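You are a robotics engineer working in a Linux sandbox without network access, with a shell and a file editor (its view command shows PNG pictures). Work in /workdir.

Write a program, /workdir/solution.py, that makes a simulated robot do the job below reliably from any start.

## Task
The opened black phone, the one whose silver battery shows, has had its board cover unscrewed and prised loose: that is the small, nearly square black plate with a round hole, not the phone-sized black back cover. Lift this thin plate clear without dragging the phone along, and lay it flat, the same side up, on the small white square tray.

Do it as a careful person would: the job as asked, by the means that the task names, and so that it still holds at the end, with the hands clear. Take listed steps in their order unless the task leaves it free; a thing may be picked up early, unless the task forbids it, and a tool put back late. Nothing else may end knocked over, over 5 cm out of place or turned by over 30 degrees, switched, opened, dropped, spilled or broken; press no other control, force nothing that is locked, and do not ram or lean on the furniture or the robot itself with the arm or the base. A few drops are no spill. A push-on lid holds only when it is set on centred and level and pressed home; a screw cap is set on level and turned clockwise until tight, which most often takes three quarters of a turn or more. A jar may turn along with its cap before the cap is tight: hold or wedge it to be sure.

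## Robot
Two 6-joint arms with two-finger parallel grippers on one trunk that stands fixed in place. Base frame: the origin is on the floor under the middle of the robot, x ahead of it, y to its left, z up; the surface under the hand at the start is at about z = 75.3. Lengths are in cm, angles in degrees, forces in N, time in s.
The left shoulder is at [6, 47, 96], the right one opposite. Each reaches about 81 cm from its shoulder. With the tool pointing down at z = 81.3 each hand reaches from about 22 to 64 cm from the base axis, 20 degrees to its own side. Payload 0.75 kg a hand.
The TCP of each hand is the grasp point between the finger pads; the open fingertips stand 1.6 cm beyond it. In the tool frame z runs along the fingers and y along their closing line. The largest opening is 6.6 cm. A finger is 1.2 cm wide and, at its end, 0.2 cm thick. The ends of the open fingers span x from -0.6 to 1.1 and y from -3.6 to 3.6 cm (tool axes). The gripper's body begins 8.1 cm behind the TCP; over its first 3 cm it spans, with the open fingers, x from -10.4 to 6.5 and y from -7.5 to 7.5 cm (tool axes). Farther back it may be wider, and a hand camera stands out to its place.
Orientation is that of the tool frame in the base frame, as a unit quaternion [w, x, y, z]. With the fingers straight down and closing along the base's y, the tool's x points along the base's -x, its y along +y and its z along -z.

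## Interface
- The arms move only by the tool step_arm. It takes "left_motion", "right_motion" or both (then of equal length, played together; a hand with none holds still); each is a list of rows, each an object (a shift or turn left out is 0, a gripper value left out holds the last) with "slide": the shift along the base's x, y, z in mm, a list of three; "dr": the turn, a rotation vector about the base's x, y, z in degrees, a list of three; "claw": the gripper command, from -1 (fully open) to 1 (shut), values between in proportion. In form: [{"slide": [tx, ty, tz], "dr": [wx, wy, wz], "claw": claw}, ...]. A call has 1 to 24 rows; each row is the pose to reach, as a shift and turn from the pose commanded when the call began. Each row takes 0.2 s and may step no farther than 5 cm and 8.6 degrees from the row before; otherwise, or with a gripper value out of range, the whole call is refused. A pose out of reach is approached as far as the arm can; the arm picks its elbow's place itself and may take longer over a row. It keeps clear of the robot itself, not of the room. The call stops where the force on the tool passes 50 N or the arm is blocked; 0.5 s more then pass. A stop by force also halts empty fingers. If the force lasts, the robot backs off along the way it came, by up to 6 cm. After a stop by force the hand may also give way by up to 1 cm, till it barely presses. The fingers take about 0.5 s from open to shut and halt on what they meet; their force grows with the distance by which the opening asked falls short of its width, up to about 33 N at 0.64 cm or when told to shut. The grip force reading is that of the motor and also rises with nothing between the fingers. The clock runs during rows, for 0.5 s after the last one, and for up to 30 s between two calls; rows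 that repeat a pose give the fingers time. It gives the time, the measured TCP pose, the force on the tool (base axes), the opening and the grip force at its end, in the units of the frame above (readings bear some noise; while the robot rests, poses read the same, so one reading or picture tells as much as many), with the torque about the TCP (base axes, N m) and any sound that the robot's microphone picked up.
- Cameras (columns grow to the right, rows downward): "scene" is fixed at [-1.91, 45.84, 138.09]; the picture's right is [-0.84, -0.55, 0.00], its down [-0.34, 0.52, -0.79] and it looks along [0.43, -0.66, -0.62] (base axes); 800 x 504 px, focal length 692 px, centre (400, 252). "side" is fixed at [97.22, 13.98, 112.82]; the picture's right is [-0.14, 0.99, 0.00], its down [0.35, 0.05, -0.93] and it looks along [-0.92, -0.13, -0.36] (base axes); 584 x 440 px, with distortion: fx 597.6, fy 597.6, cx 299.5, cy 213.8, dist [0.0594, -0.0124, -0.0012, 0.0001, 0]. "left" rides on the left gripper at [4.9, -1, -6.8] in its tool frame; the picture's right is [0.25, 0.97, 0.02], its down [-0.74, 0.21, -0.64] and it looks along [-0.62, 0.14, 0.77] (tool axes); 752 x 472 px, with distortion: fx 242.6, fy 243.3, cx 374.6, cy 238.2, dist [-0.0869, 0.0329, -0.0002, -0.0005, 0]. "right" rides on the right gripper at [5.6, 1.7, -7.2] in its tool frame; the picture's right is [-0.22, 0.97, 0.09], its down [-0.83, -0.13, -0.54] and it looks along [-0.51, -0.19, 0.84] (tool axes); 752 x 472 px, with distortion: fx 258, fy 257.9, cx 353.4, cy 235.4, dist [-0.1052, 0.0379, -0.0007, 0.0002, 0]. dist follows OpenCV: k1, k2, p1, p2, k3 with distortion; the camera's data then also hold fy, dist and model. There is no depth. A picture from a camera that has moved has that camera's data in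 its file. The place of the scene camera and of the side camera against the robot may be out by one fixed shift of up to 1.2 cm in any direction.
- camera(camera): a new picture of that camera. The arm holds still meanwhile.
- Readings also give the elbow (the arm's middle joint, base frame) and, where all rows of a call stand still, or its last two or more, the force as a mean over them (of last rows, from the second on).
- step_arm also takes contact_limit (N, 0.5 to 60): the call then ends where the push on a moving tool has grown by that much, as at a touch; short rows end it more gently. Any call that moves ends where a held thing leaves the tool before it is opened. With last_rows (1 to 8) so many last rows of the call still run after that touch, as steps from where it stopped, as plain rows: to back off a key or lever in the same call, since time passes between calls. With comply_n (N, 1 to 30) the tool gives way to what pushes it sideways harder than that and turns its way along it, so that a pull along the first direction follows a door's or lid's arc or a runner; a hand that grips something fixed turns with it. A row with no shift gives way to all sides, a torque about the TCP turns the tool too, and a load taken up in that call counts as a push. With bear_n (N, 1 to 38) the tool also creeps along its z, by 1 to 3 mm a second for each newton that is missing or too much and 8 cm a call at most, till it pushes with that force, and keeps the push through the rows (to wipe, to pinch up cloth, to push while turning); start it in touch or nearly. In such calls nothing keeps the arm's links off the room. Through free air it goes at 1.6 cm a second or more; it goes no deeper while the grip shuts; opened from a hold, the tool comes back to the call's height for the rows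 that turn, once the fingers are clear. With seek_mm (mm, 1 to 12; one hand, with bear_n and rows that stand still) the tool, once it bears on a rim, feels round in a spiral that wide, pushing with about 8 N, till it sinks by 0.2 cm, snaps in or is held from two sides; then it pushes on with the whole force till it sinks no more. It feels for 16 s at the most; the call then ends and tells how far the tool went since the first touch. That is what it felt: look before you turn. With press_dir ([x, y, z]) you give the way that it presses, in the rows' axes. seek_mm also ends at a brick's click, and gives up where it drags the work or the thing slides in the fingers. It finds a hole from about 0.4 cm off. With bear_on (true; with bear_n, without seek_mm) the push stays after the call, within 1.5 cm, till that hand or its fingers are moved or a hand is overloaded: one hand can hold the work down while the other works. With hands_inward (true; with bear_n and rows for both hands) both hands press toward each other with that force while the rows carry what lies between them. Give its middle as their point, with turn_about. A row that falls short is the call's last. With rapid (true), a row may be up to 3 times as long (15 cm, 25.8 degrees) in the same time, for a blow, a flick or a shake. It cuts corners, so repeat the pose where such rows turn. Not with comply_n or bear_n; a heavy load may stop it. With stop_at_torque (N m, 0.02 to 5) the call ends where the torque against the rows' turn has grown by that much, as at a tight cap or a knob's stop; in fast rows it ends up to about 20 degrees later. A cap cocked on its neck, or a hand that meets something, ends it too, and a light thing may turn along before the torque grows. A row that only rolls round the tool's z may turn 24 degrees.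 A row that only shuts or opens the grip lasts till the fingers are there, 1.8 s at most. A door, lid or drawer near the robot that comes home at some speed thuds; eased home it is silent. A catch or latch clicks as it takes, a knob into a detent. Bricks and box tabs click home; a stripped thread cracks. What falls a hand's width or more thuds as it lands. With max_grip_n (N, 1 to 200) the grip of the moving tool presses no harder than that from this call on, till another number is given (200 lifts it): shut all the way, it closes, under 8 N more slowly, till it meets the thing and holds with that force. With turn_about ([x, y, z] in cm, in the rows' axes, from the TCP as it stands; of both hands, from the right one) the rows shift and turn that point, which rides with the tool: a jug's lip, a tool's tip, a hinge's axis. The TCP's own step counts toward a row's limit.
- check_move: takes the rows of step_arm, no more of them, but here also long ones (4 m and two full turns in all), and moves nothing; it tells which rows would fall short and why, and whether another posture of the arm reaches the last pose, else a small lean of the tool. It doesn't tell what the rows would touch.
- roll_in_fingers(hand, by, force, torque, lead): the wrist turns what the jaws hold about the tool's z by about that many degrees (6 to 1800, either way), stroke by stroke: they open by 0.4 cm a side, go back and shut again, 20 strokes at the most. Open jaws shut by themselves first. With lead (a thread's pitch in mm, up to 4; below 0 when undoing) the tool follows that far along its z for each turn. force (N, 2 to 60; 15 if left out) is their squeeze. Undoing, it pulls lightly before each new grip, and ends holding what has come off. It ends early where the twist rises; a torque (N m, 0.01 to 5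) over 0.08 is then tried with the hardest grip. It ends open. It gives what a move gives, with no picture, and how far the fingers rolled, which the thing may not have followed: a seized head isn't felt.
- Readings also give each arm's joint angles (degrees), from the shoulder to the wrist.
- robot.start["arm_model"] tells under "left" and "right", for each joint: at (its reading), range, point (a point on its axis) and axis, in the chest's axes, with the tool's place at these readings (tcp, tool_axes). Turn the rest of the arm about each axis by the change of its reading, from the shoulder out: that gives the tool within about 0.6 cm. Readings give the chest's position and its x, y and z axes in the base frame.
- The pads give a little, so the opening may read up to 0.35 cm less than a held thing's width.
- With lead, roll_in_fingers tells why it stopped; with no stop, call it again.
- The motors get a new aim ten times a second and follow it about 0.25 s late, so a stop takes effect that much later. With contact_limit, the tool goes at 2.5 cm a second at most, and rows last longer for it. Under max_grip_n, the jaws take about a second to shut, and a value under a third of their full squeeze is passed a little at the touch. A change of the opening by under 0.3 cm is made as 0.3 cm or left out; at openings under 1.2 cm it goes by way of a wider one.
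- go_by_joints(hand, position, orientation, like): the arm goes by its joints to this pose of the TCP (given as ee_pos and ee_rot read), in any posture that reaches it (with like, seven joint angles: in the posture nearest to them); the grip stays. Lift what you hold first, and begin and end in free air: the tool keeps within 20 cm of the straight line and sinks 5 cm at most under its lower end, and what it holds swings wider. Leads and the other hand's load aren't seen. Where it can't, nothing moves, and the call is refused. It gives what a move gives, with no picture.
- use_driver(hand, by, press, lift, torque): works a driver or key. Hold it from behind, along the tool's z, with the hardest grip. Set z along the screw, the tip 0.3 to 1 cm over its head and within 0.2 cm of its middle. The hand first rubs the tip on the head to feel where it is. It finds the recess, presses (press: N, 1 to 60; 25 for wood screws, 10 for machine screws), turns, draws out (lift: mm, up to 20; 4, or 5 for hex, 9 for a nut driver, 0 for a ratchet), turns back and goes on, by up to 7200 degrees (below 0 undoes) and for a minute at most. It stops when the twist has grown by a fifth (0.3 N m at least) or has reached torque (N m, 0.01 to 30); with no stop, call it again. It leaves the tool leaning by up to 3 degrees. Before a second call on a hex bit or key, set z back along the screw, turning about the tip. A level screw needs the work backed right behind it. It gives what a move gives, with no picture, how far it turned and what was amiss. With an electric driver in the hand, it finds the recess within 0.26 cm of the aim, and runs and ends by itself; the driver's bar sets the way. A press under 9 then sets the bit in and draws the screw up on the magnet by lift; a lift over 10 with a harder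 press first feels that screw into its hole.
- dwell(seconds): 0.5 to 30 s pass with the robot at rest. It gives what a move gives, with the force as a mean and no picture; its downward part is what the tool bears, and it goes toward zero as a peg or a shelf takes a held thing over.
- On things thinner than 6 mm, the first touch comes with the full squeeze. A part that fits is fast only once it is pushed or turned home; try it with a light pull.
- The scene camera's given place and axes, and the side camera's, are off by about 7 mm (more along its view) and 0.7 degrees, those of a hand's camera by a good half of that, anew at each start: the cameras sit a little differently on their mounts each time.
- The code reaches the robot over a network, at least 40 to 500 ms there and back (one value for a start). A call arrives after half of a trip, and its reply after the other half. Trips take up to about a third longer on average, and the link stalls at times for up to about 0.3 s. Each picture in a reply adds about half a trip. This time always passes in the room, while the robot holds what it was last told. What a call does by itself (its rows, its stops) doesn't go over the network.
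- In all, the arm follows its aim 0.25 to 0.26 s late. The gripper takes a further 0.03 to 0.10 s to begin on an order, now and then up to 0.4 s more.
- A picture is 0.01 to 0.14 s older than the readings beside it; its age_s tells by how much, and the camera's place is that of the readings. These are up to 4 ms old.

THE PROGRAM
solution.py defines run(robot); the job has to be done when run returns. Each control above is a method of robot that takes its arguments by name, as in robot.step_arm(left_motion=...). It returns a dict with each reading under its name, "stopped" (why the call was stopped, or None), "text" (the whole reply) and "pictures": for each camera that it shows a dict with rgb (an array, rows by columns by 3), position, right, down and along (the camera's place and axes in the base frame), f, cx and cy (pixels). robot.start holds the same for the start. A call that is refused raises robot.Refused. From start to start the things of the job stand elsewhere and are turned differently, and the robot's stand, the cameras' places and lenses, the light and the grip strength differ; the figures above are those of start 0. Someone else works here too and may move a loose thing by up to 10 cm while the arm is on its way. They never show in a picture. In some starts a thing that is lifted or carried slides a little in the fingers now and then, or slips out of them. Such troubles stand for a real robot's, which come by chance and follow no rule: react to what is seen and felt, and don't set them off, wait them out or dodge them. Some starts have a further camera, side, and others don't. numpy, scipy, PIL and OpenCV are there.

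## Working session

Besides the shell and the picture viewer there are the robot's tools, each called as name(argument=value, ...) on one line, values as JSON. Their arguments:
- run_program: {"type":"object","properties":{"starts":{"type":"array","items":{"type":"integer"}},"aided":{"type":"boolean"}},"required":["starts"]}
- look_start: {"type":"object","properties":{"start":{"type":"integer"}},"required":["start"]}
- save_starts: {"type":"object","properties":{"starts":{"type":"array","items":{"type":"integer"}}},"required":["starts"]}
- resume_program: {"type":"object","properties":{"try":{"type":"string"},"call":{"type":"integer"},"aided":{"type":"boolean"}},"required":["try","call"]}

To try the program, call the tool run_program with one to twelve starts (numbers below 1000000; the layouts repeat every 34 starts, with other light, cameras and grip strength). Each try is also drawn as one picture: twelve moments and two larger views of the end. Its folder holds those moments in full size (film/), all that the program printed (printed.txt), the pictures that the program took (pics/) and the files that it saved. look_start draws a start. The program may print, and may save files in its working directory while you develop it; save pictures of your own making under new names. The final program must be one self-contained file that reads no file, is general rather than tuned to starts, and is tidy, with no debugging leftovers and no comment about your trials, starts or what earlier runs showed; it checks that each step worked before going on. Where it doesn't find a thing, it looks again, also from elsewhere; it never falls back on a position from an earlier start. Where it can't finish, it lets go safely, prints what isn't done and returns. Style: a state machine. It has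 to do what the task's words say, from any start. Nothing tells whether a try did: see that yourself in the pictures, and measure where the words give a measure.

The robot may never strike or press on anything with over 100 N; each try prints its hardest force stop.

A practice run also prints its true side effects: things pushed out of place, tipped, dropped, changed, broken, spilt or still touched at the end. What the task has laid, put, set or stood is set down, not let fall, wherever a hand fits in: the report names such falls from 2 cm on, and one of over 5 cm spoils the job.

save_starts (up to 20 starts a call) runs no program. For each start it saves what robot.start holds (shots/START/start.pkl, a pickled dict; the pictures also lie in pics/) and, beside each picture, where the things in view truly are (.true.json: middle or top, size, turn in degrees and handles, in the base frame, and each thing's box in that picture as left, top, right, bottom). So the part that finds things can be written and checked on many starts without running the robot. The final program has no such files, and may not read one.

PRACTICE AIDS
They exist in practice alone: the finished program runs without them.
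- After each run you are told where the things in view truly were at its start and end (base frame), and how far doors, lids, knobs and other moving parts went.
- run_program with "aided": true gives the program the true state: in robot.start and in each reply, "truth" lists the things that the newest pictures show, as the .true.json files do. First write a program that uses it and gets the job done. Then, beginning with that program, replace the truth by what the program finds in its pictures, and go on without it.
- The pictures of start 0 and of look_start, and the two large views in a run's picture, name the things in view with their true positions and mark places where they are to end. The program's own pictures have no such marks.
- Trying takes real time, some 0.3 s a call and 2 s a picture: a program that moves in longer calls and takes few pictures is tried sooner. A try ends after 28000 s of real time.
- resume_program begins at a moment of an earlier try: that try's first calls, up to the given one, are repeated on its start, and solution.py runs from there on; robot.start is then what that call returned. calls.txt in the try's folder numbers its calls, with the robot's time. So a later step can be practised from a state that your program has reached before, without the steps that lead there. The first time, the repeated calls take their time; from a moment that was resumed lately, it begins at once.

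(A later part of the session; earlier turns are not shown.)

run_program(starts=[3024,3025,3026,3027,3028,3029,3030,3031,3032,3033,3034,3035])

```text
start 3024: the program ran to its end; ended at 133 s after 83 calls; force stops 0; side effects: none; picture: runs/034_start3024/film.png
truly, at the start (base frame, cm): board cover middle [33.3, 4.0, 75.3], turned 89.0 degrees; battery tray middle [29.8, -8.3, 74.7], turned -2.0 degrees; phone battery middle [38.7, 3.4, 75.1], turned 89.0 degrees; open phone middle [37.5, 3.4, 74.9], turned 89.0 degrees; speaker cover middle [44.0, 3.3, 75.2], turned 89.0 degrees; screw dish middle [50.2, 3.5, 75.3], turned 75.0 degrees; blue cross screwdriver middle [58.5, 30.5, 75.3], turned -173.0 degrees; orange screwdriver middle [61.0, 24.7, 75.2], turned 180.0 degrees; long brush middle [65.2, 18.3, 75.2], turned 8.0 degrees; blue star screwdriver middle [64.9, 26.5, 75.3], turned 179.0 degrees; swivel cap middle [64.5, 31.2, 75.3], turned to -0.0 degrees (shut 0.0, open 360.0); back cover middle [61.7, -6.0, 75.0], turned -143.0 degrees; wrist strap middle [58.2, -17.9, 75.5], its own corners [[65.4, -19.3, 75.4], [65.5, -17.3, 75.3], [65.5, -17.3, 75.2], [65.4, -19.3, 75.2]], 54% lying open; phone middle [54.0, -33.7, 78.6], turned 140.0 degrees; phone middle [54.7, -34.4, 78.7], turned 140.0 degrees; wrist strap middle [59.3, -15.7, 75.3], its own corners [[65.5, -18.6, 74.9], [66.1, -16.6, 74.9], [66.1, -16.6, 74.8], [65.5, -18.6, 74.8]], 61% lying open
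truly, at the end (base frame, cm): board cover middle [29.9, -8.3, 74.9], turned 178.0 degrees; battery tray middle [29.8, -8.4, 74.7], turned -2.0 degrees; open phone middle [37.4, 3.4, 74.9], turned 89.0 degrees; phone battery middle [38.6, 3.3, 75.1], turned 89.0 degrees; speaker cover middle [43.9, 3.2, 75.2], turned 89.0 degrees; bottle cap middle [45.6, 53.2, 88.2], turned 141.0 degrees; screw dish middle [50.2, 3.5, 75.3], turned 75.0 degrees; distilled water bottle middle [45.6, 53.2, 81.5], turned 141.0 degrees; wrist strap middle [58.2, -17.9, 75.5], its own corners [[65.4, -19.3, 75.4], [65.5, -17.3, 75.3], [65.5, -17.3, 75.2], [65.4, -19.3, 75.2]], 54% lying open; wrist strap middle [59.3, -15.7, 75.3], its own corners [[65.5, -18.6, 74.9], [66.1, -16.6, 74.9], [66.1, -16.6, 74.8], [65.5, -18.6, 74.8]], 61% lying open; batteries drawer middle [38.1, 73.3, 86.8], slid to 0.0 (shut 0.0, open 9.0); back cover middle [61.7, -6.0, 75.0], turned -143.0 degrees; swabs drawer middle [26.5, 73.6, 86.8], slid to 0.0 (shut 0.0, open 9.0); key tag middle [60.1, -18.6, 74.8], turned to -0.3 degrees (shut -85.0, open 85.0); boards drawer middle [38.1, 73.3, 81.6], slid to 0.0 (shut 0.0, open 9.0); cameras drawer middle [26.5, 73.6, 81.6], slid to 0.0 (shut 0.0, open 9.0)
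truly, parts that move: swivel cap turns from 0 (shut) to 360 (open) degrees: -0 at the start, -0 to -0 on the way, -0 at the end; batteries drawer slides from 0 (shut) to 90 (open) mm: 0 at the start, 0 to 0 on the way, 0 at the end; key tag turns from -85 (shut) to 85 (open) degrees: -0.3 at the start, -0.3 to -0.3 on the way, -0.3 at the end; swabs drawer slides from 0 (shut) to 90 (open) mm: 0 at the start, 0 to 0 on the way, 0 at the end; boards drawer slides from 0 (shut) to 90 (open) mm: 0 at the start, 0 to 0 on the way, 0 at the end; cameras drawer slides from 0 (shut) to 90 (open) mm: 0 at the start, 0 to 0 on the way, 0 at the end
Done: the board cover lies flat on the tray.

start 3025: the program ran to its end; ended at 126 s after 93 calls; force stops 0; side effects: none; picture: runs/034_start3025/film.png
truly, at the start (base frame, cm): board cover middle [41.7, 9.0, 75.5], turned 86.0 degrees; battery tray middle [32.8, -9.6, 74.8], turned -143.0 degrees; open phone middle [46.0, 8.2, 75.0], turned 86.0 degrees; phone battery middle [47.2, 8.1, 75.3], turned 86.0 degrees; speaker cover middle [52.5, 7.7, 75.3], turned 86.0 degrees; screw dish middle [59.9, 8.3, 75.4], turned 81.0 degrees; phone middle [60.5, -27.9, 78.7], turned 125.0 degrees; phone middle [61.0, -28.8, 78.8], turned 125.0 degrees; orange screwdriver middle [70.1, 26.1, 75.4], turned 179.0 degrees; phone middle [61.9, -29.3, 78.8], turned 125.0 degrees; wrist strap middle [65.6, -14.1, 75.6], its own corners [[72.7, -15.8, 75.5], [72.9, -13.8, 75.5], [72.9, -13.8, 75.4], [72.7, -15.8, 75.4]], 54% lying open; blue cross screwdriver middle [70.7, 32.3, 75.4], turned -163.0 degrees; phone middle [62.4, -30.2, 78.8], turned 125.0 degrees; wrist strap middle [66.8, -12.0, 75.5], its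 own corners [[72.8, -15.2, 75.1], [73.6, -13.1, 75.1], [73.5, -13.1, 74.9], [72.9, -15.2, 74.9]], 61% lying open; long brush middle [74.3, 21.7, 75.4], turned 5.0 degrees; phone frame middle [63.3, -30.8, 78.8], turned 126.0 degrees
truly, at the end (base frame, cm): board cover middle [32.8, -9.6, 75.1], turned 78.0 degrees; battery tray middle [32.7, -9.5, 74.8], turned -143.0 degrees; open phone middle [45.8, 8.2, 75.0], turned 86.0 degrees; phone battery middle [47.0, 8.1, 75.3], turned 86.0 degrees; speaker cover middle [52.3, 7.7, 75.3], turned 86.0 degrees; phone middle [60.5, -27.9, 78.7], turned 125.0 degrees; phone middle [61.0, -28.8, 78.8], turned 125.0 degrees; phone middle [61.9, -29.3, 78.8], turned 125.0 degrees; wrist strap middle [65.6, -14.1, 75.6], its own corners [[72.7, -15.8, 75.5], [72.9, -13.8, 75.5], [72.9, -13.8, 75.4], [72.7, -15.8, 75.4]], 54% lying open; phone middle [62.4, -30.2, 78.8], turned 125.0 degrees; wrist strap middle [66.8, -12.0, 75.5], its own corners [[72.8, -15.2, 75.1], [73.6, -13.1, 75.1], [73.5, -13.1, 74.9], [72.9, -15.2, 74.9]], 61% lying open; screw dish middle [59.9, 8.3, 75.4], turned 81.0 degrees; phone frame middle [63.3, -30.8, 78.8], turned 126.0 degrees; key tag middle [67.5, -14.9, 75.0], turned to -0.3 degrees (shut -85.0, open 85.0); tool pot middle [54.2, -58.0, 79.2], turned 84.0 degrees; phone middle [64.4, -31.3, 78.4], turned 126.0 degrees
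truly, parts that move: key tag turns from -85 (shut) to 85 (open) degrees: -0.3 at the start, -0.3 to -0.3 on the way, -0.3 at the end
Done: the board cover lies flat on the tray.

start 3026: the program ran to its end; ended at 196 s after 124 calls; force stops 0; side effects: none; picture: runs/034_start3026/film.png
truly, at the start (base frame, cm): board cover middle [38.5, 6.4, 76.1], turned 88.0 degrees; battery tray middle [42.5, -6.8, 75.4], turned 11.0 degrees; open phone middle [42.8, 5.7, 75.6], turned 88.0 degrees; phone middle [54.4, -39.2, 79.3], turned 165.0 degrees; phone battery middle [44.0, 5.7, 75.9], turned 88.0 degrees; phone middle [55.4, -39.2, 79.4], turned 165.0 degrees; phone middle [56.3, -38.9, 79.3], turned 162.0 degrees; wrist strap middle [63.1, -15.9, 76.2], its own corners [[70.3, -17.5, 76.1], [70.4, -15.5, 76.1], [70.4, -15.5, 75.9], [70.3, -17.5, 75.9]], 54% lying open; phone middle [57.3, -38.9, 79.4], turned 156.0 degrees; phone frame middle [58.2, -38.6, 79.4], turned 156.0 degrees; phone middle [59.2, -38.0, 79.0], turned 162.0 degrees; phone middle [60.0, -37.2, 78.8], turned 162.0 degrees; speaker cover middle [49.3, 5.4, 75.9], turned 88.0 degrees; wrist strap middle [64.3, -13.8, 76.0], its own corners [[70.4, -16.8, 75.6], [71.0, -14.8, 75.6], [71.0, -14.8, 75.5], [70.4, -16.8, 75.5]], 61% lying open; phone middle [60.9, -37.6, 79.4], turned 161.0 degrees; phone middle [62.8, -35.9, 79.3], turned -170.0 degrees
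truly, at the end (base frame, cm): board cover middle [42.3, -6.7, 75.7], turned 71.0 degrees; battery tray middle [42.2, -6.7, 75.4], turned 11.0 degrees; phone battery middle [43.7, 5.6, 75.9], turned 88.0 degrees; speaker cover middle [49.0, 5.4, 75.9], turned 88.0 degrees; open phone middle [42.5, 5.7, 75.6], turned 88.0 degrees; screw dish middle [56.1, 7.5, 76.1], turned 110.0 degrees; wrist strap middle [63.1, -15.9, 76.2], its own corners [[70.3, -17.5, 76.1], [70.4, -15.5, 76.1], [70.4, -15.5, 75.9], [70.3, -17.5, 75.9]], 54% lying open; wrist strap middle [64.3, -13.8, 76.0], its own corners [[70.4, -16.8, 75.6], [71.0, -14.8, 75.6], [71.0, -14.8, 75.5], [70.4, -16.8, 75.5]], 61% lying open; back cover middle [66.8, -4.2, 75.8], turned -144.0 degrees; key ring middle [71.4, -16.4, 75.6], turned 84.0 degrees; black screwdriver middle [73.9, 7.2, 76.1], turned -62.0 degrees; swivel cap middle [70.5, 13.6, 76.1], turned to 0.0 degrees (shut 0.0, open 360.0); long brush middle [70.7, 20.1, 75.9], turned 7.0 degrees; cardboard box middle [66.0, -37.6, 79.7], turned 106.0 degrees; gold phone middle [80.5, -20.4, 75.8], turned 61.0 degrees; orange screwdriver middle [68.7, 26.0, 76.0], turned 168.0 degrees
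truly, parts that move: swivel cap turns from 0 (shut) to 360 (open) degrees: 0 at the start, 0 to 0 on the way, 0 at the end; key tag turns from -85 (shut) to 85 (open) degrees: -0.3 at the start, -0.3 to -0.3 on the way, -0.3 at the end
Done: the board cover lies flat on the tray.

start 3027: the program ran to its end; ended at 129 s after 108 calls; force stops 0; side effects: none; picture: runs/034_start3027/film.png
truly, at the start (base frame, cm): board cover middle [30.3, 14.5, 76.0], turned 97.0 degrees; battery tray middle [30.2, -4.0, 75.4], turned -21.0 degrees; phone battery middle [35.8, 14.7, 75.8], turned 97.0 degrees; speaker cover middle [41.1, 15.3, 75.9], turned 97.0 degrees; open phone middle [34.6, 14.5, 75.5], turned 97.0 degrees; screw dish middle [44.3, 23.8, 76.0], turned 58.0 degrees; phone middle [57.8, -16.9, 79.4], turned 107.0 degrees; phone middle [58.6, -17.5, 79.3], turned 107.0 degrees; phone middle [59.2, -18.4, 79.4], turned 107.0 degrees; wrist strap middle [58.2, -3.5, 76.1], its own corners [[65.5, -3.9, 76.0], [65.3, -1.9, 76.0], [65.3, -1.9, 75.9], [65.5, -3.9, 75.9]], 54% lying open; phone frame middle [59.9, -19.1, 79.5], turned 107.0 degrees; wrist strap middle [59.0, -1.2, 76.0], its own corners [[65.5, -3.2, 75.6], [65.8, -1.1, 75.6], [65.8, -1.1, 75.4], [65.5, -3.2, 75.4]], 61% lying open; key tag middle [60.2, -4.0, 75.5], turned to -0.3 degrees (shut -85.0, open 85.0); phone middle [62.3, -20.9, 79.4], turned 106.0 degrees; phone middle [63.0, -22.0, 79.3], turned 107.0 degrees; orange screwdriver middle [53.4, 37.6, 75.9], turned -169.0 degrees
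truly, at the end (base frame, cm): board cover middle [30.2, -3.9, 75.6], turned 159.0 degrees; battery tray middle [30.0, -3.9, 75.4], turned -21.0 degrees; open phone middle [34.5, 14.5, 75.5], turned 97.0 degrees; phone battery middle [35.7, 14.7, 75.8], turned 97.0 degrees; speaker cover middle [41.0, 15.3, 75.9], turned 97.0 degrees; phone middle [57.8, -16.9, 79.4], turned 107.0 degrees; wrist strap middle [58.2, -3.5, 76.1], its own corners [[65.5, -3.9, 76.0], [65.3, -1.9, 76.0], [65.3, -1.9, 75.9], [65.5, -3.9, 75.9]], 54% lying open; phone middle [58.6, -17.5, 79.3], turned 107.0 degrees; wrist strap middle [59.0, -1.2, 76.0], its own corners [[65.5, -3.2, 75.6], [65.8, -1.1, 75.6], [65.8, -1.1, 75.4], [65.5, -3.2, 75.4]], 61% lying open; phone middle [59.2, -18.4, 79.4], turned 107.0 degrees; key tag middle [60.2, -4.0, 75.5], turned to -0.3 degrees (shut -85.0, open 85.0); phone frame middle [59.9, -19.1, 79.5], turned 107.0 degrees; phone middle [62.3, -20.9, 79.4], turned 106.0 degrees; back cover middle [59.9, 8.7, 75.7], turned -134.0 degrees; phone middle [63.0, -22.0, 79.3], turned 107.0 degrees; screw dish middle [44.3, 23.8, 76.0], turned 58.0 degrees
truly, parts that move: key tag turns from -85 (shut) to 85 (open) degrees: -0.3 at the start, -0.3 to -0.3 on the way, -0.3 at the end
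Done: the board cover lies flat on the tray.

start 3028: the program ran to its end; ended at 174 s after 131 calls; force stops 0; side effects: none; picture: runs/034_start3028/film.png
truly, at the start (base frame, cm): board cover middle [37.1, 6.9, 75.3], turned 91.0 degrees; battery tray middle [34.0, -13.6, 74.6], turned -9.0 degrees; phone middle [57.1, -30.9, 78.5], turned 139.0 degrees; open phone middle [41.4, 6.4, 74.8], turned 91.0 degrees; phone battery middle [42.6, 6.4, 75.1], turned 91.0 degrees; phone middle [57.9, -31.5, 78.6], turned 139.0 degrees; phone middle [58.8, -31.8, 78.6], turned 139.0 degrees; phone middle [59.6, -32.4, 78.6], turned 139.0 degrees; speaker cover middle [47.9, 6.5, 75.2], turned 91.0 degrees; phone frame middle [60.5, -32.7, 78.8], turned 139.0 degrees; phone middle [61.7, -32.8, 78.2], turned 139.0 degrees; wrist strap middle [62.8, -14.2, 75.4], its own corners [[70.0, -15.3, 75.3], [70.0, -13.3, 75.3], [70.0, -13.3, 75.2], [70.0, -15.3, 75.2]], 54% lying open; phone middle [62.9, -32.7, 78.1], turned 139.0 degrees; phone middle [63.3, -33.5, 78.7], turned 139.0 degrees; wrist strap middle [63.9, -11.9, 75.3], its own corners [[70.1, -14.6, 74.9], [70.7, -12.5, 74.9], [70.7, -12.5, 74.7], [70.1, -14.6, 74.7]], 61% lying open; key tag middle [64.8, -14.8, 74.8], turned to -0.3 degrees (shut -85.0, open 85.0)
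truly, at the end (base frame, cm): board cover middle [34.0, -13.4, 74.9], turned 172.0 degrees; battery tray middle [34.0, -13.6, 74.6], turned -9.0 degrees; open phone middle [41.3, 6.5, 74.8], turned 91.0 degrees; phone battery middle [42.5, 6.5, 75.1], turned 91.0 degrees; speaker cover middle [47.8, 6.5, 75.2], turned 91.0 degrees; bottle cap middle [55.2, 53.7, 88.1], turned 126.0 degrees; wrist strap middle [62.8, -14.2, 75.4], its own corners [[70.0, -15.3, 75.3], [70.0, -13.3, 75.3], [70.0, -13.3, 75.2], [70.0, -15.3, 75.2]], 54% lying open; wrist strap middle [63.9, -11.9, 75.3], its own corners [[70.1, -14.6, 74.9], [70.7, -12.5, 74.9], [70.7, -12.5, 74.7], [70.1, -14.6, 74.7]], 61% lying open; phone middle [57.1, -30.9, 78.5], turned 139.0 degrees; key tag middle [64.8, -14.8, 74.8], turned to -0.3 degrees (shut -85.0, open 85.0); phone middle [57.9, -31.5, 78.6], turned 139.0 degrees; phone middle [58.8, -31.8, 78.6], turned 139.0 degrees; back cover middle [65.9, -2.2, 75.0], turned -141.0 degrees; phone middle [59.6, -32.4, 78.6], turned 139.0 degrees; phone frame middle [60.5, -32.7, 78.8], turned 139.0 degrees; distilled water bottle middle [55.2, 53.7, 81.5], turned 126.0 degrees
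truly, parts that move: key tag turns from -85 (shut) to 85 (open) degrees: -0.3 at the start, -0.3 to -0.3 on the way, -0.3 at the end; batteries drawer slides from 0 (shut) to 90 (open) mm: 0 at the start, 0 to 0 on the way, 0 at the end; cameras drawer slides from 0 (shut) to 90 (open) mm: 0 at the start, 0 to 0 on the way, 0 at the end
Done: the board cover lies flat on the tray.

start 3029: the program ran to its end; ended at 167 s after 140 calls; force stops 0; side effects: none; picture: runs/034_start3029/film.png
truly, at the start (base frame, cm): board cover middle [41.3, 9.3, 76.6], turned 84.0 degrees; battery tray middle [36.1, -12.7, 75.9], turned 113.0 degrees; open phone middle [45.5, 8.4, 76.1], turned 84.0 degrees; phone battery middle [46.7, 8.2, 76.3], turned 84.0 degrees; phone middle [56.0, -41.4, 79.8], turned -168.0 degrees; phone middle [57.1, -41.2, 79.9], turned -168.0 degrees; phone middle [58.0, -40.7, 79.8], turned -168.0 degrees; phone middle [59.0, -40.6, 79.9], turned -168.0 degrees; phone frame middle [59.9, -40.1, 79.8], turned -168.0 degrees; phone middle [60.9, -39.3, 79.5], turned -168.0 degrees; speaker cover middle [52.0, 7.7, 76.4], turned 84.0 degrees; phone middle [61.6, -38.3, 79.3], turned -168.0 degrees; phone middle [62.5, -38.6, 79.9], turned -168.0 degrees; phone screen middle [63.0, -38.3, 79.7], turned -169.0 degrees; phone middle [64.3, -36.5, 79.8], turned -168.0 degrees; phone middle [63.7, -38.4, 79.8], turned -168.0 degrees
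truly, at the end (base frame, cm): board cover middle [36.3, -12.5, 76.1], turned 113.0 degrees; battery tray middle [36.3, -12.7, 75.9], turned 113.0 degrees; open phone middle [45.4, 8.4, 76.1], turned 84.0 degrees; phone battery middle [46.5, 8.3, 76.3], turned 84.0 degrees; speaker cover middle [51.8, 7.7, 76.4], turned 84.0 degrees; wrist strap middle [64.4, -14.4, 76.7], its own corners [[71.5, -16.4, 76.6], [71.7, -14.4, 76.6], [71.7, -14.4, 76.4], [71.5, -16.4, 76.4]], 54% lying open; wrist strap middle [65.7, -12.4, 76.5], its own corners [[71.7, -15.7, 76.1], [72.5, -13.7, 76.1], [72.4, -13.7, 76.0], [71.7, -15.7, 76.0]], 61% lying open; bottle cap middle [56.8, 56.5, 89.4], turned 68.0 degrees; key tag middle [66.3, -15.3, 76.0], turned to -0.3 degrees (shut -85.0, open 85.0); back cover middle [68.8, -2.9, 76.3], turned -147.0 degrees; screw dish middle [61.6, 11.3, 76.5], turned 100.0 degrees; distilled water bottle middle [56.8, 56.5, 82.7], turned 68.0 degrees; key ring middle [72.7, -15.4, 76.1], turned 80.0 degrees; phone middle [56.0, -41.4, 79.8], turned -168.0 degrees; phone middle [58.0, -40.7, 79.8], turned -168.0 degrees; phone middle [57.1, -41.2, 79.9], turned -168.0 degrees
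truly, parts that move: key tag turns from -85 (shut) to 85 (open) degrees: -0.3 at the start, -0.3 to -0.3 on the way, -0.3 at the end; swivel cap turns from 0 (shut) to 360 (open) degrees: 0 at the start, 0 to 0 on the way, 0 at the end; swabs drawer slides from 0 (shut) to 90 (open) mm: -0 at the start, -0 to -0 on the way, -0 at the end
The step 'carry' was cut short: stopped in row 8 (right hand): the held thing left the tool; the commanded pose is now the measured one
Done: the board cover lies flat on the tray.

start 3030: the program ran to its end; ended at 495 s after 402 calls; force stops 0; side effects: none; picture: runs/034_start3030/film.png
truly, at the start (base frame, cm): board cover middle [30.7, 10.2, 76.3], turned 96.0 degrees; battery tray middle [34.4, -11.1, 75.6], turned 132.0 degrees; phone battery middle [36.2, 10.2, 76.1], turned 96.0 degrees; speaker cover middle [41.5, 10.8, 76.2], turned 96.0 degrees; open phone middle [35.0, 10.1, 75.8], turned 96.0 degrees; screw dish middle [49.4, 15.2, 76.3], turned 90.0 degrees; long brush middle [58.8, 26.8, 76.2], turned 5.0 degrees; phone middle [54.8, -23.3, 79.5], turned 133.0 degrees; back cover middle [60.2, 3.7, 76.0], turned -136.0 degrees; phone middle [55.6, -24.0, 79.6], turned 132.0 degrees; orange screwdriver middle [57.3, 31.6, 76.2], turned -176.0 degrees; black screwdriver middle [64.1, 18.6, 76.3], turned -125.0 degrees; phone middle [56.5, -24.3, 79.6], turned 131.0 degrees; phone middle [57.3, -24.9, 79.6], turned 129.0 degrees; phone frame middle [58.2, -25.3, 79.7], turned 131.0 degrees; blue star screwdriver middle [59.4, 36.3, 76.2], turned -174.0 degrees
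truly, at the end (base frame, cm): board cover middle [34.2, -11.2, 75.9], turned -47.0 degrees; battery tray middle [34.3, -11.2, 75.6], turned 132.0 degrees; phone battery middle [35.8, 10.3, 76.1], turned 95.0 degrees; open phone middle [34.6, 10.2, 75.8], turned 95.0 degrees; speaker cover middle [41.0, 10.8, 76.2], turned 95.0 degrees; wrist strap middle [58.1, -8.5, 76.4], its own corners [[65.5, -9.0, 76.3], [65.3, -7.0, 76.3], [65.3, -7.0, 76.2], [65.5, -9.0, 76.2]], 54% lying open; wrist strap middle [59.0, -6.2, 76.3], its own corners [[65.5, -8.3, 75.9], [65.8, -6.2, 75.9], [65.8, -6.2, 75.7], [65.5, -8.3, 75.7]], 61% lying open; phone middle [55.6, -24.0, 79.6], turned 132.0 degrees; key tag middle [60.1, -9.0, 75.8], turned to -0.3 degrees (shut -85.0, open 85.0); phone middle [56.5, -24.3, 79.6], turned 131.0 degrees; phone middle [57.3, -24.9, 79.6], turned 129.0 degrees; phone frame middle [58.2, -25.3, 79.7], turned 131.0 degrees; screw dish middle [49.4, 15.2, 76.3], turned 90.0 degrees; back cover middle [60.2, 3.7, 76.0], turned -136.0 degrees; phone middle [60.8, -26.2, 79.7], turned 127.0 degrees; key ring middle [66.5, -7.8, 75.8], turned 92.0 degrees
truly, parts that move: start key slides from 0 (shut) to 2 (open) mm: -0 at the start, -0 to -0 on the way, -0 at the end; bath lid turns from 0 (shut) to 100 (open) degrees: -0 at the start, -0 to -0 on the way, -0 at the end; key tag turns from -85 (shut) to 85 (open) degrees: -0.3 at the start, -0.3 to -0.3 on the way, -0.3 at the end; boards drawer slides from 0 (shut) to 90 (open) mm: 0 at the start, 0 to 0 on the way, 0 at the end; swivel cap turns from 0 (shut) to 360 (open) degrees: 0 at the start, 0 to 0 on the way, 0 at the end; batteries drawer slides from 0 (shut) to 90 (open) mm: 0 at the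 start, 0 to 0 on the way, 0 at the end; cameras drawer slides from 0 (shut) to 90 (open) mm: 0 at the start, 0 to 0 on the way, 0 at the end
The step 'carry' was cut short: stopped in row 5 (right hand): the held thing left the tool; the commanded pose is now the measured one
The step 'touch' was cut short: the hand bears on something
The step 'carry' was cut short: stopped in row 2 (left hand): the held thing left the tool; the commanded pose is now the measured one
The step 'touch' was cut short: the plate isn't where it lay
The step 'lift' was cut short: stopped in row 3 (right hand): the held thing left the tool; the commanded pose is now the measured one
The step 'carry' was cut short: the plate isn't in the fingers
The step 'lift' was cut short: the plate isn't in the fingers
Done: the board cover lies flat on the tray.

start 3031: the program ran to its end; ended at 366 s after 215 calls; force stops 0; side effects: none; picture: runs/034_start3031/film.png
truly, at the start (base frame, cm): board cover middle [35.5, 9.3, 76.1], turned 92.0 degrees; battery tray middle [43.3, -12.6, 75.5], turned -37.0 degrees; phone battery middle [41.1, 9.0, 75.9], turned 92.0 degrees; open phone middle [39.9, 8.9, 75.6], turned 92.0 degrees; speaker cover middle [46.3, 9.2, 76.0], turned 92.0 degrees; phone middle [59.6, -22.7, 79.3], turned 104.0 degrees; phone middle [60.1, -23.6, 79.4], turned 104.0 degrees; phone middle [60.9, -24.2, 79.4], turned 104.0 degrees; phone middle [61.5, -25.1, 79.4], turned 104.0 degrees; screw dish middle [54.5, 11.9, 76.1], turned 56.0 degrees; phone frame middle [62.2, -25.7, 79.5], turned 104.0 degrees; wrist strap middle [61.9, -10.9, 76.2], its own corners [[69.2, -11.8, 76.1], [69.1, -9.8, 76.1], [69.1, -9.8, 76.0], [69.2, -11.8,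 76.0]], 54% lying open; phone middle [63.3, -26.3, 79.0], turned 104.0 degrees; wrist strap middle [62.9, -8.7, 76.1], its own corners [[69.2, -11.1, 75.7], [69.7, -9.1, 75.7], [69.7, -9.1, 75.5], [69.2, -11.2, 75.5]], 61% lying open; phone middle [64.4, -26.6, 78.9], turned 104.0 degrees; phone middle [64.5, -27.5, 79.5], turned 104.0 degrees
truly, at the end (base frame, cm): board cover middle [43.0, -12.7, 75.7], turned -37.0 degrees; battery tray middle [43.2, -12.7, 75.5], turned -37.0 degrees; wrist strap middle [61.9, -10.9, 76.2], its own corners [[69.2, -11.8, 76.1], [69.1, -9.8, 76.1], [69.1, -9.8, 76.0], [69.2, -11.8, 76.0]], 54% lying open; phone middle [59.6, -22.7, 79.3], turned 104.0 degrees; wrist strap middle [62.9, -8.7, 76.1], its own corners [[69.2, -11.1, 75.7], [69.7, -9.1, 75.7], [69.7, -9.1, 75.5], [69.2, -11.2, 75.5]], 61% lying open; phone middle [60.1, -23.6, 79.4], turned 104.0 degrees; phone middle [60.9, -24.2, 79.4], turned 104.0 degrees; key tag middle [63.9, -11.5, 75.6], turned to -0.3 degrees (shut -85.0, open 85.0); speaker cover middle [46.3, 9.2, 76.0], turned 92.0 degrees; phone battery middle [41.0, 9.0, 75.9], turned 92.0 degrees; phone middle [61.5, -25.1, 79.4], turned 104.0 degrees; open phone middle [39.8, 8.9, 75.6], turned 92.0 degrees; bottle cap middle [47.0, 58.9, 88.9], turned 59.0 degrees; phone frame middle [62.2, -25.7, 79.5], turned 104.0 degrees; back cover middle [64.6, 1.1, 75.8], turned -139.0 degrees; phone middle [63.3, -26.3, 79.0], turned 104.0 degrees
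truly, parts that move: key tag turns from -85 (shut) to 85 (open) degrees: -0.3 at the start, -0.3 to -0.3 on the way, -0.3 at the end; boards drawer slides from 0 (shut) to 90 (open) mm: 0 at the start, 0 to 0 on the way, 0 at the end; bath lid turns from 0 (shut) to 100 (open) degrees: -0 at the start, -0 to -0 on the way, -0 at the end; start key slides from 0 (shut) to 2 (open) mm: -0 at the start, -0 to -0 on the way, -0 at the end; speakers drawer slides from 0 (shut) to 90 (open) mm: 0 at the start, 0 to 0 on the way, 0 at the end; swivel cap turns from 0 (shut) to 360 (open) degrees: 0 at the start, 0 to 0 on the way, 0 at the end; tweezer leg turns from 0 (shut) to 4 (open) degrees: -0 at the start, -0 to -0 on the way, -0 at the end
Done: the board cover lies flat on the tray.

start 3032: the program ran to its end; ended at 243 s after 229 calls; force stops 0; side effects: none; picture: runs/034_start3032/film.png
truly, at the start (base frame, cm): board cover middle [28.9, 14.5, 76.2], turned 93.0 degrees; battery tray middle [34.8, -2.3, 75.5], turned 168.0 degrees; screw dish middle [49.5, 21.3, 76.1], turned 56.0 degrees; speaker cover middle [39.7, 14.7, 76.0], turned 93.0 degrees; phone middle [50.6, -21.6, 79.4], turned 143.0 degrees; phone battery middle [34.4, 14.4, 75.9], turned 93.0 degrees; phone middle [51.5, -22.1, 79.5], turned 143.0 degrees; open phone middle [33.2, 14.3, 75.7], turned 93.0 degrees; phone middle [52.4, -22.2, 79.4], turned 142.0 degrees; wrist strap middle [55.6, -5.2, 76.3], its own corners [[62.9, -6.0, 76.2], [62.8, -4.0, 76.2], [62.8, -4.0, 76.0], [62.9, -6.0, 76.0]], 54% lying open; phone middle [53.3, -22.8, 79.5], turned 142.0 degrees; wrist strap middle [56.5, -2.9, 76.1], its own corners [[62.9, -5.3, 75.7], [63.4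, -3.2, 75.7], [63.4, -3.2, 75.6], [62.9, -5.3, 75.6]], 61% lying open; phone frame middle [54.3, -23.0, 79.4], turned 142.0 degrees; key tag middle [57.6, -5.8, 75.6], turned to -0.3 degrees (shut -85.0, open 85.0); phone middle [55.5, -23.0, 79.1], turned 142.0 degrees; phone middle [56.6, -22.7, 78.9], turned 142.0 degrees
truly, at the end (base frame, cm): board cover middle [34.8, -2.3, 75.8], turned -11.0 degrees; battery tray middle [34.8, -2.5, 75.5], turned 168.0 degrees; wrist strap middle [55.6, -5.2, 76.3], its own corners [[62.9, -6.0, 76.2], [62.8, -4.0, 76.2], [62.8, -4.0, 76.0], [62.9, -6.0, 76.0]], 54% lying open; phone middle [50.6, -21.6, 79.4], turned 143.0 degrees; speaker cover screw middle [39.2, 13.4, 76.0], turned 93.0 degrees; wrist strap middle [56.5, -2.9, 76.1], its own corners [[62.9, -5.3, 75.7], [63.4, -3.2, 75.7], [63.4, -3.2, 75.6], [62.9, -5.3, 75.6]], 61% lying open; phone battery middle [34.3, 14.4, 75.9], turned 93.0 degrees; phone middle [51.5, -22.1, 79.5], turned 143.0 degrees; speaker cover middle [39.6, 14.7, 76.0], turned 93.0 degrees; open phone middle [33.1, 14.3, 75.7], turned 93.0 degrees; phone middle [52.4, -22.2, 79.4], turned 142.0 degrees; key tag middle [57.6, -5.8, 75.6], turned to -0.3 degrees (shut -85.0, open 85.0); speaker cover screw middle [39.0, 16.2, 76.0], turned 93.0 degrees; phone middle [53.3, -22.8, 79.5], turned 142.0 degrees; phone frame middle [54.3, -23.0, 79.4], turned 142.0 degrees; speaker cover screw middle [40.0, 17.5, 76.0], turned 93.0 degrees
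truly, parts that move: key tag turns from -85 (shut) to 85 (open) degrees: -0.3 at the start, -0.3 to -0.3 on the way, -0.3 at the end; swivel cap turns from 0 (shut) to 360 (open) degrees: 0 at the start, 0 to 0 on the way, 0 at the end
The step 'carry' was cut short: stopped in row 12 (left hand): the held thing left the tool; the commanded pose is now the measured one
The step 'set_down' was cut short: stopped in row 4 (left hand): the held thing left the tool; the commanded pose is now the measured one
Done: the board cover lies flat on the tray.

start 3033: the program ran to its end; ended at 334 s after 232 calls; force stops 0; side effects: none; picture: runs/034_start3033/film.png
truly, at the start (base frame, cm): board cover middle [33.7, 16.8, 76.0], turned 96.0 degrees; battery tray middle [46.3, -16.2, 75.4], turned 159.0 degrees; phone middle [56.0, -21.0, 79.2], turned 155.0 degrees; open phone middle [38.0, 16.7, 75.5], turned 96.0 degrees; phone battery middle [39.2, 16.9, 75.8], turned 96.0 degrees; phone middle [57.0, -21.4, 79.3], turned 155.0 degrees; phone middle [58.0, -21.2, 79.3], turned 155.0 degrees; speaker cover middle [44.4, 17.4, 75.9], turned 96.0 degrees; phone middle [58.9, -21.5, 79.3], turned 155.0 degrees; phone frame middle [59.9, -21.5, 79.4], turned 155.0 degrees; phone middle [61.1, -21.2, 78.9], turned 155.0 degrees; phone middle [62.2, -20.7, 78.8], turned 155.0 degrees; phone middle [62.9, -21.3, 79.4], turned 155.0 degrees; screw dish middle [51.2, 17.4, 76.0], turned 63.0 degrees; phone screen middle [63.4, -21.2, 79.2], turned 153.0 degrees; phone middle [64.1, -21.6, 79.2], turned 155.0 degrees
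truly, at the end (base frame, cm): board cover middle [46.2, -16.1, 75.7], turned 159.0 degrees; battery tray middle [46.1, -16.3, 75.4], turned 159.0 degrees; phone middle [56.0, -21.0, 79.2], turned 155.0 degrees; phone middle [57.0, -21.4, 79.3], turned 155.0 degrees; phone middle [58.0, -21.2, 79.3], turned 155.0 degrees; phone middle [58.9, -21.5, 79.3], turned 155.0 degrees; phone frame middle [59.9, -21.5, 79.4], turned 155.0 degrees; phone middle [61.1, -21.2, 78.9], turned 155.0 degrees; phone middle [62.2, -20.7, 78.8], turned 155.0 degrees; phone middle [62.9, -21.3, 79.4], turned 155.0 degrees; phone screen middle [63.4, -21.2, 79.2], turned 153.0 degrees; phone middle [64.1, -21.6, 79.2], turned 155.0 degrees; phone middle [65.3, -20.2, 79.3], turned 155.0 degrees; phone middle [66.2, -21.6, 79.3], turned 155.0 degrees; glitter phone middle [69.8, -22.3, 83.6], turned 175.0 degrees; phone middle [67.8, -20.3, 79.4], turned 179.0 degrees
truly, parts that move: swivel cap turns from 0 (shut) to 360 (open) degrees: 0 at the start, 0 to 0 on the way, -0 at the end; swivel cap turns from 0 (shut) to 360 (open) degrees: 0 at the start, 0 to 0 on the way, 0 at the end; swivel cap turns from 0 (shut) to 360 (open) degrees: -0 at the start, -0 to -0 on the way, -0 at the end; batteries drawer slides from 0 (shut) to 90 (open) mm: 0 at the start, 0 to 0 on the way, 0 at the end; swabs drawer slides from 0 (shut) to 90 (open) mm: -0 at the start, -0 to -0 on the way, -0 at the end; screen cleaner spray trigger turns from 0 (shut) to 20 (open) degrees: -0 at the start, -0 to -0 on the way, -0 at the end; key tag turns from -85 (shut) to 85 (open) degrees: -0.3 at the start, -0.3 to -0.3 on the way, -0.3 at the end; swivel cap turns from 0 (shut) to 360 (open) degrees: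 0 at the start, 0 to 0 on the way, 0 at the end
Done: the board cover lies flat on the tray.

start 3034: the program ran to its end; ended at 123 s after 99 calls; force stops 0; side effects: none; picture: runs/034_start3034/film.png
truly, at the start (base frame, cm): board cover middle [36.5, 11.9, 74.8], turned 95.0 degrees; battery tray middle [30.6, -10.7, 74.2], turned -68.0 degrees; phone battery middle [42.0, 11.8, 74.6], turned 95.0 degrees; open phone middle [40.8, 11.7, 74.4], turned 95.0 degrees; speaker cover middle [47.3, 12.3, 74.7], turned 95.0 degrees; screw dish middle [56.0, 14.6, 74.8], turned 44.0 degrees; phone middle [61.9, -22.9, 78.1], turned 140.0 degrees; phone middle [62.6, -23.6, 78.2], turned 139.0 degrees; phone middle [63.5, -23.9, 78.1], turned 136.0 degrees; wrist strap middle [63.6, -7.2, 75.0], its own corners [[71.0, -7.9, 74.9], [70.8, -5.9, 74.8], [70.8, -5.9, 74.7], [71.0, -7.9, 74.7]], 54% lying open; phone middle [64.2, -24.6, 78.2], turned 111.0 degrees; swivel cap middle [68.6, 24.6, 74.9], turned to 0.0 degrees (shut 0.0, open 360.0); wrist strap middle [64.5, -4.9, 74.8], its own corners [[71.0, -7.2, 74.4], [71.4, -5.0, 74.4], [71.4, -5.0, 74.3], [71.0, -7.2, 74.3]], 61% lying open; phone frame middle [65.1, -25.0, 78.2], turned 106.0 degrees; back cover middle [65.8, 4.9, 74.5], turned -136.0 degrees; key tag middle [65.6, -7.7, 74.3], turned to -0.3 degrees (shut -85.0, open 85.0)
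truly, at the end (base frame, cm): board cover middle [30.5, -10.8, 74.4], turned 92.0 degrees; battery tray middle [30.6, -10.7, 74.2], turned -68.0 degrees; open phone middle [40.7, 11.7, 74.4], turned 95.0 degrees; phone battery middle [41.9, 11.8, 74.6], turned 95.0 degrees; speaker cover middle [47.1, 12.2, 74.7], turned 95.0 degrees; phone middle [62.6, -23.6, 78.2], turned 139.0 degrees; phone middle [63.5, -23.9, 78.1], turned 136.0 degrees; wrist strap middle [63.6, -7.2, 75.0], its own corners [[71.0, -7.9, 74.9], [70.8, -5.9, 74.8], [70.8, -5.9, 74.7], [71.0, -7.9, 74.7]], 54% lying open; phone middle [64.2, -24.6, 78.2], turned 111.0 degrees; phone frame middle [65.1, -25.0, 78.2], turned 106.0 degrees; wrist strap middle [64.5, -4.9, 74.8], its own corners [[71.0, -7.2, 74.4], [71.4, -5.0, 74.4], [71.4, -5.0, 74.3], [71.0, -7.2, 74.3]], 61% lying open; phone middle [66.3, -25.3, 77.8], turned 135.0 degrees; phone middle [67.4, -25.3, 77.6], turned 136.0 degrees; phone middle [67.7, -26.1, 78.2], turned 131.0 degrees; phone screen middle [68.2, -26.3, 78.1], turned 134.0 degrees; screw dish middle [56.0, 14.6, 74.8], turned 44.0 degrees
truly, parts that move: swivel cap turns from 0 (shut) to 360 (open) degrees: 0 at the start, 0 to 0 on the way, 0 at the end; key tag turns from -85 (shut) to 85 (open) degrees: -0.3 at the start, -0.3 to -0.3 on the way, -0.3 at the end
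Done: the board cover lies flat on the tray.

start 3035: the program ran to its end; ended at 127 s after 105 calls; force stops 0; side effects: none; picture: runs/034_start3035/film.png
truly, at the start (base frame, cm): board cover middle [30.0, 14.2, 76.2], turned 93.0 degrees; battery tray middle [28.5, 1.0, 75.5], turned 4.0 degrees; bottle cap middle [47.1, 58.0, 89.0], turned 92.0 degrees; blue cross screwdriver middle [58.5, 40.5, 76.1], turned -177.0 degrees; blue star screwdriver middle [59.7, 39.2, 76.1], turned -177.0 degrees; orange screwdriver middle [58.8, 37.9, 76.1], turned 178.0 degrees; swivel cap middle [59.6, 29.1, 76.2], turned to 0.0 degrees (shut 0.0, open 360.0); distilled water bottle middle [47.1, 58.0, 82.4], turned 92.0 degrees; long brush middle [61.1, 32.7, 76.0], turned 1.0 degrees; swivel cap middle [64.5, 40.8, 76.1], turned to -0.0 degrees (shut 0.0, open 360.0); swivel cap middle [65.7, 39.6, 76.1], turned to 0.0 degrees (shut 0.0, open 360.0); black screwdriver middle [62.1, 22.3, 76.2], turned -70.0 degrees; phone middle [53.4, -18.7, 79.4], turned 128.0 degrees; screw dish middle [47.9, 15.4, 76.1], turned 91.0 degrees; phone middle [54.1, -19.5, 79.5], turned 128.0 degrees; phone middle [54.9, -19.9, 79.5], turned 128.0 degrees
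truly, at the end (base frame, cm): board cover middle [28.9, 0.9, 75.8], turned -176.0 degrees; battery tray middle [28.6, 1.0, 75.5], turned 4.0 degrees; open phone middle [34.2, 14.0, 75.7], turned 93.0 degrees; phone battery middle [35.4, 14.0, 76.0], turned 93.0 degrees; speaker cover middle [40.7, 14.3, 76.0], turned 93.0 degrees; screw dish middle [47.9, 15.4, 76.1], turned 91.0 degrees; wrist strap middle [56.6, -5.6, 76.3], its own corners [[63.9, -6.4, 76.2], [63.8, -4.4, 76.2], [63.8, -4.4, 76.0], [63.9, -6.4, 76.1]], 54% lying open; phone middle [53.4, -18.7, 79.4], turned 128.0 degrees; wrist strap middle [57.6, -3.3, 76.2], its own corners [[64.0, -5.7, 75.8], [64.4, -3.6, 75.7], [64.4, -3.6, 75.6], [64.0, -5.7, 75.6]], 61% lying open; phone middle [54.1, -19.5, 79.5], turned 128.0 degrees; phone middle [54.9, -19.9, 79.5], turned 128.0 degrees; key tag middle [58.6, -6.1, 75.6], turned to -0.3 degrees (shut -85.0, open 85.0); phone middle [55.6, -20.6, 79.5], turned 127.0 degrees; back cover middle [59.1, 6.5, 75.9], turned -138.0 degrees; phone frame middle [56.5, -21.1, 79.4], turned 128.0 degrees; tool pot middle [53.1, -49.3, 80.1], turned 51.0 degrees
truly, parts that move: swivel cap turns from 0 (shut) to 360 (open) degrees: 0 at the start, 0 to 0 on the way, 0 at the end; swivel cap turns from 0 (shut) to 360 (open) degrees: -0 at the start, -0 to -0 on the way, -0 at the end; swivel cap turns from 0 (shut) to 360 (open) degrees: 0 at the start, 0 to 0 on the way, 0 at the end; swivel cap turns from 0 (shut) to 360 (open) degrees: 0 at the start, 0 to 0 on the way, 0 at the end; key tag turns from -85 (shut) to 85 (open) degrees: -0.3 at the start, -0.3 to -0.3 on the way, -0.3 at the end
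Done: the board cover lies flat on the tray.
```

```bash
cd /workdir && python - <<'EOF'
import glob
from PIL import Image, ImageDraw
ds=sorted(glob.glob('runs/034_start*'))
S=Image.new('RGB',(4*400,3*330))
for i,d in enumerate(ds):
    f=sorted(glob.glob(d+'/pics/*.png'))[-1]
    im=Image.open(f).convert('RGB').crop((176,0,576,330))
    ImageDraw.Draw(im).text((4,4),d[-4:]+' '+f.split('/')[-1],fill=(255,255,0))
    S.paste(im,(i%4*400,i//4*330))
S.save('v/ends034.png')
EOF
```

```text
(no output)
```

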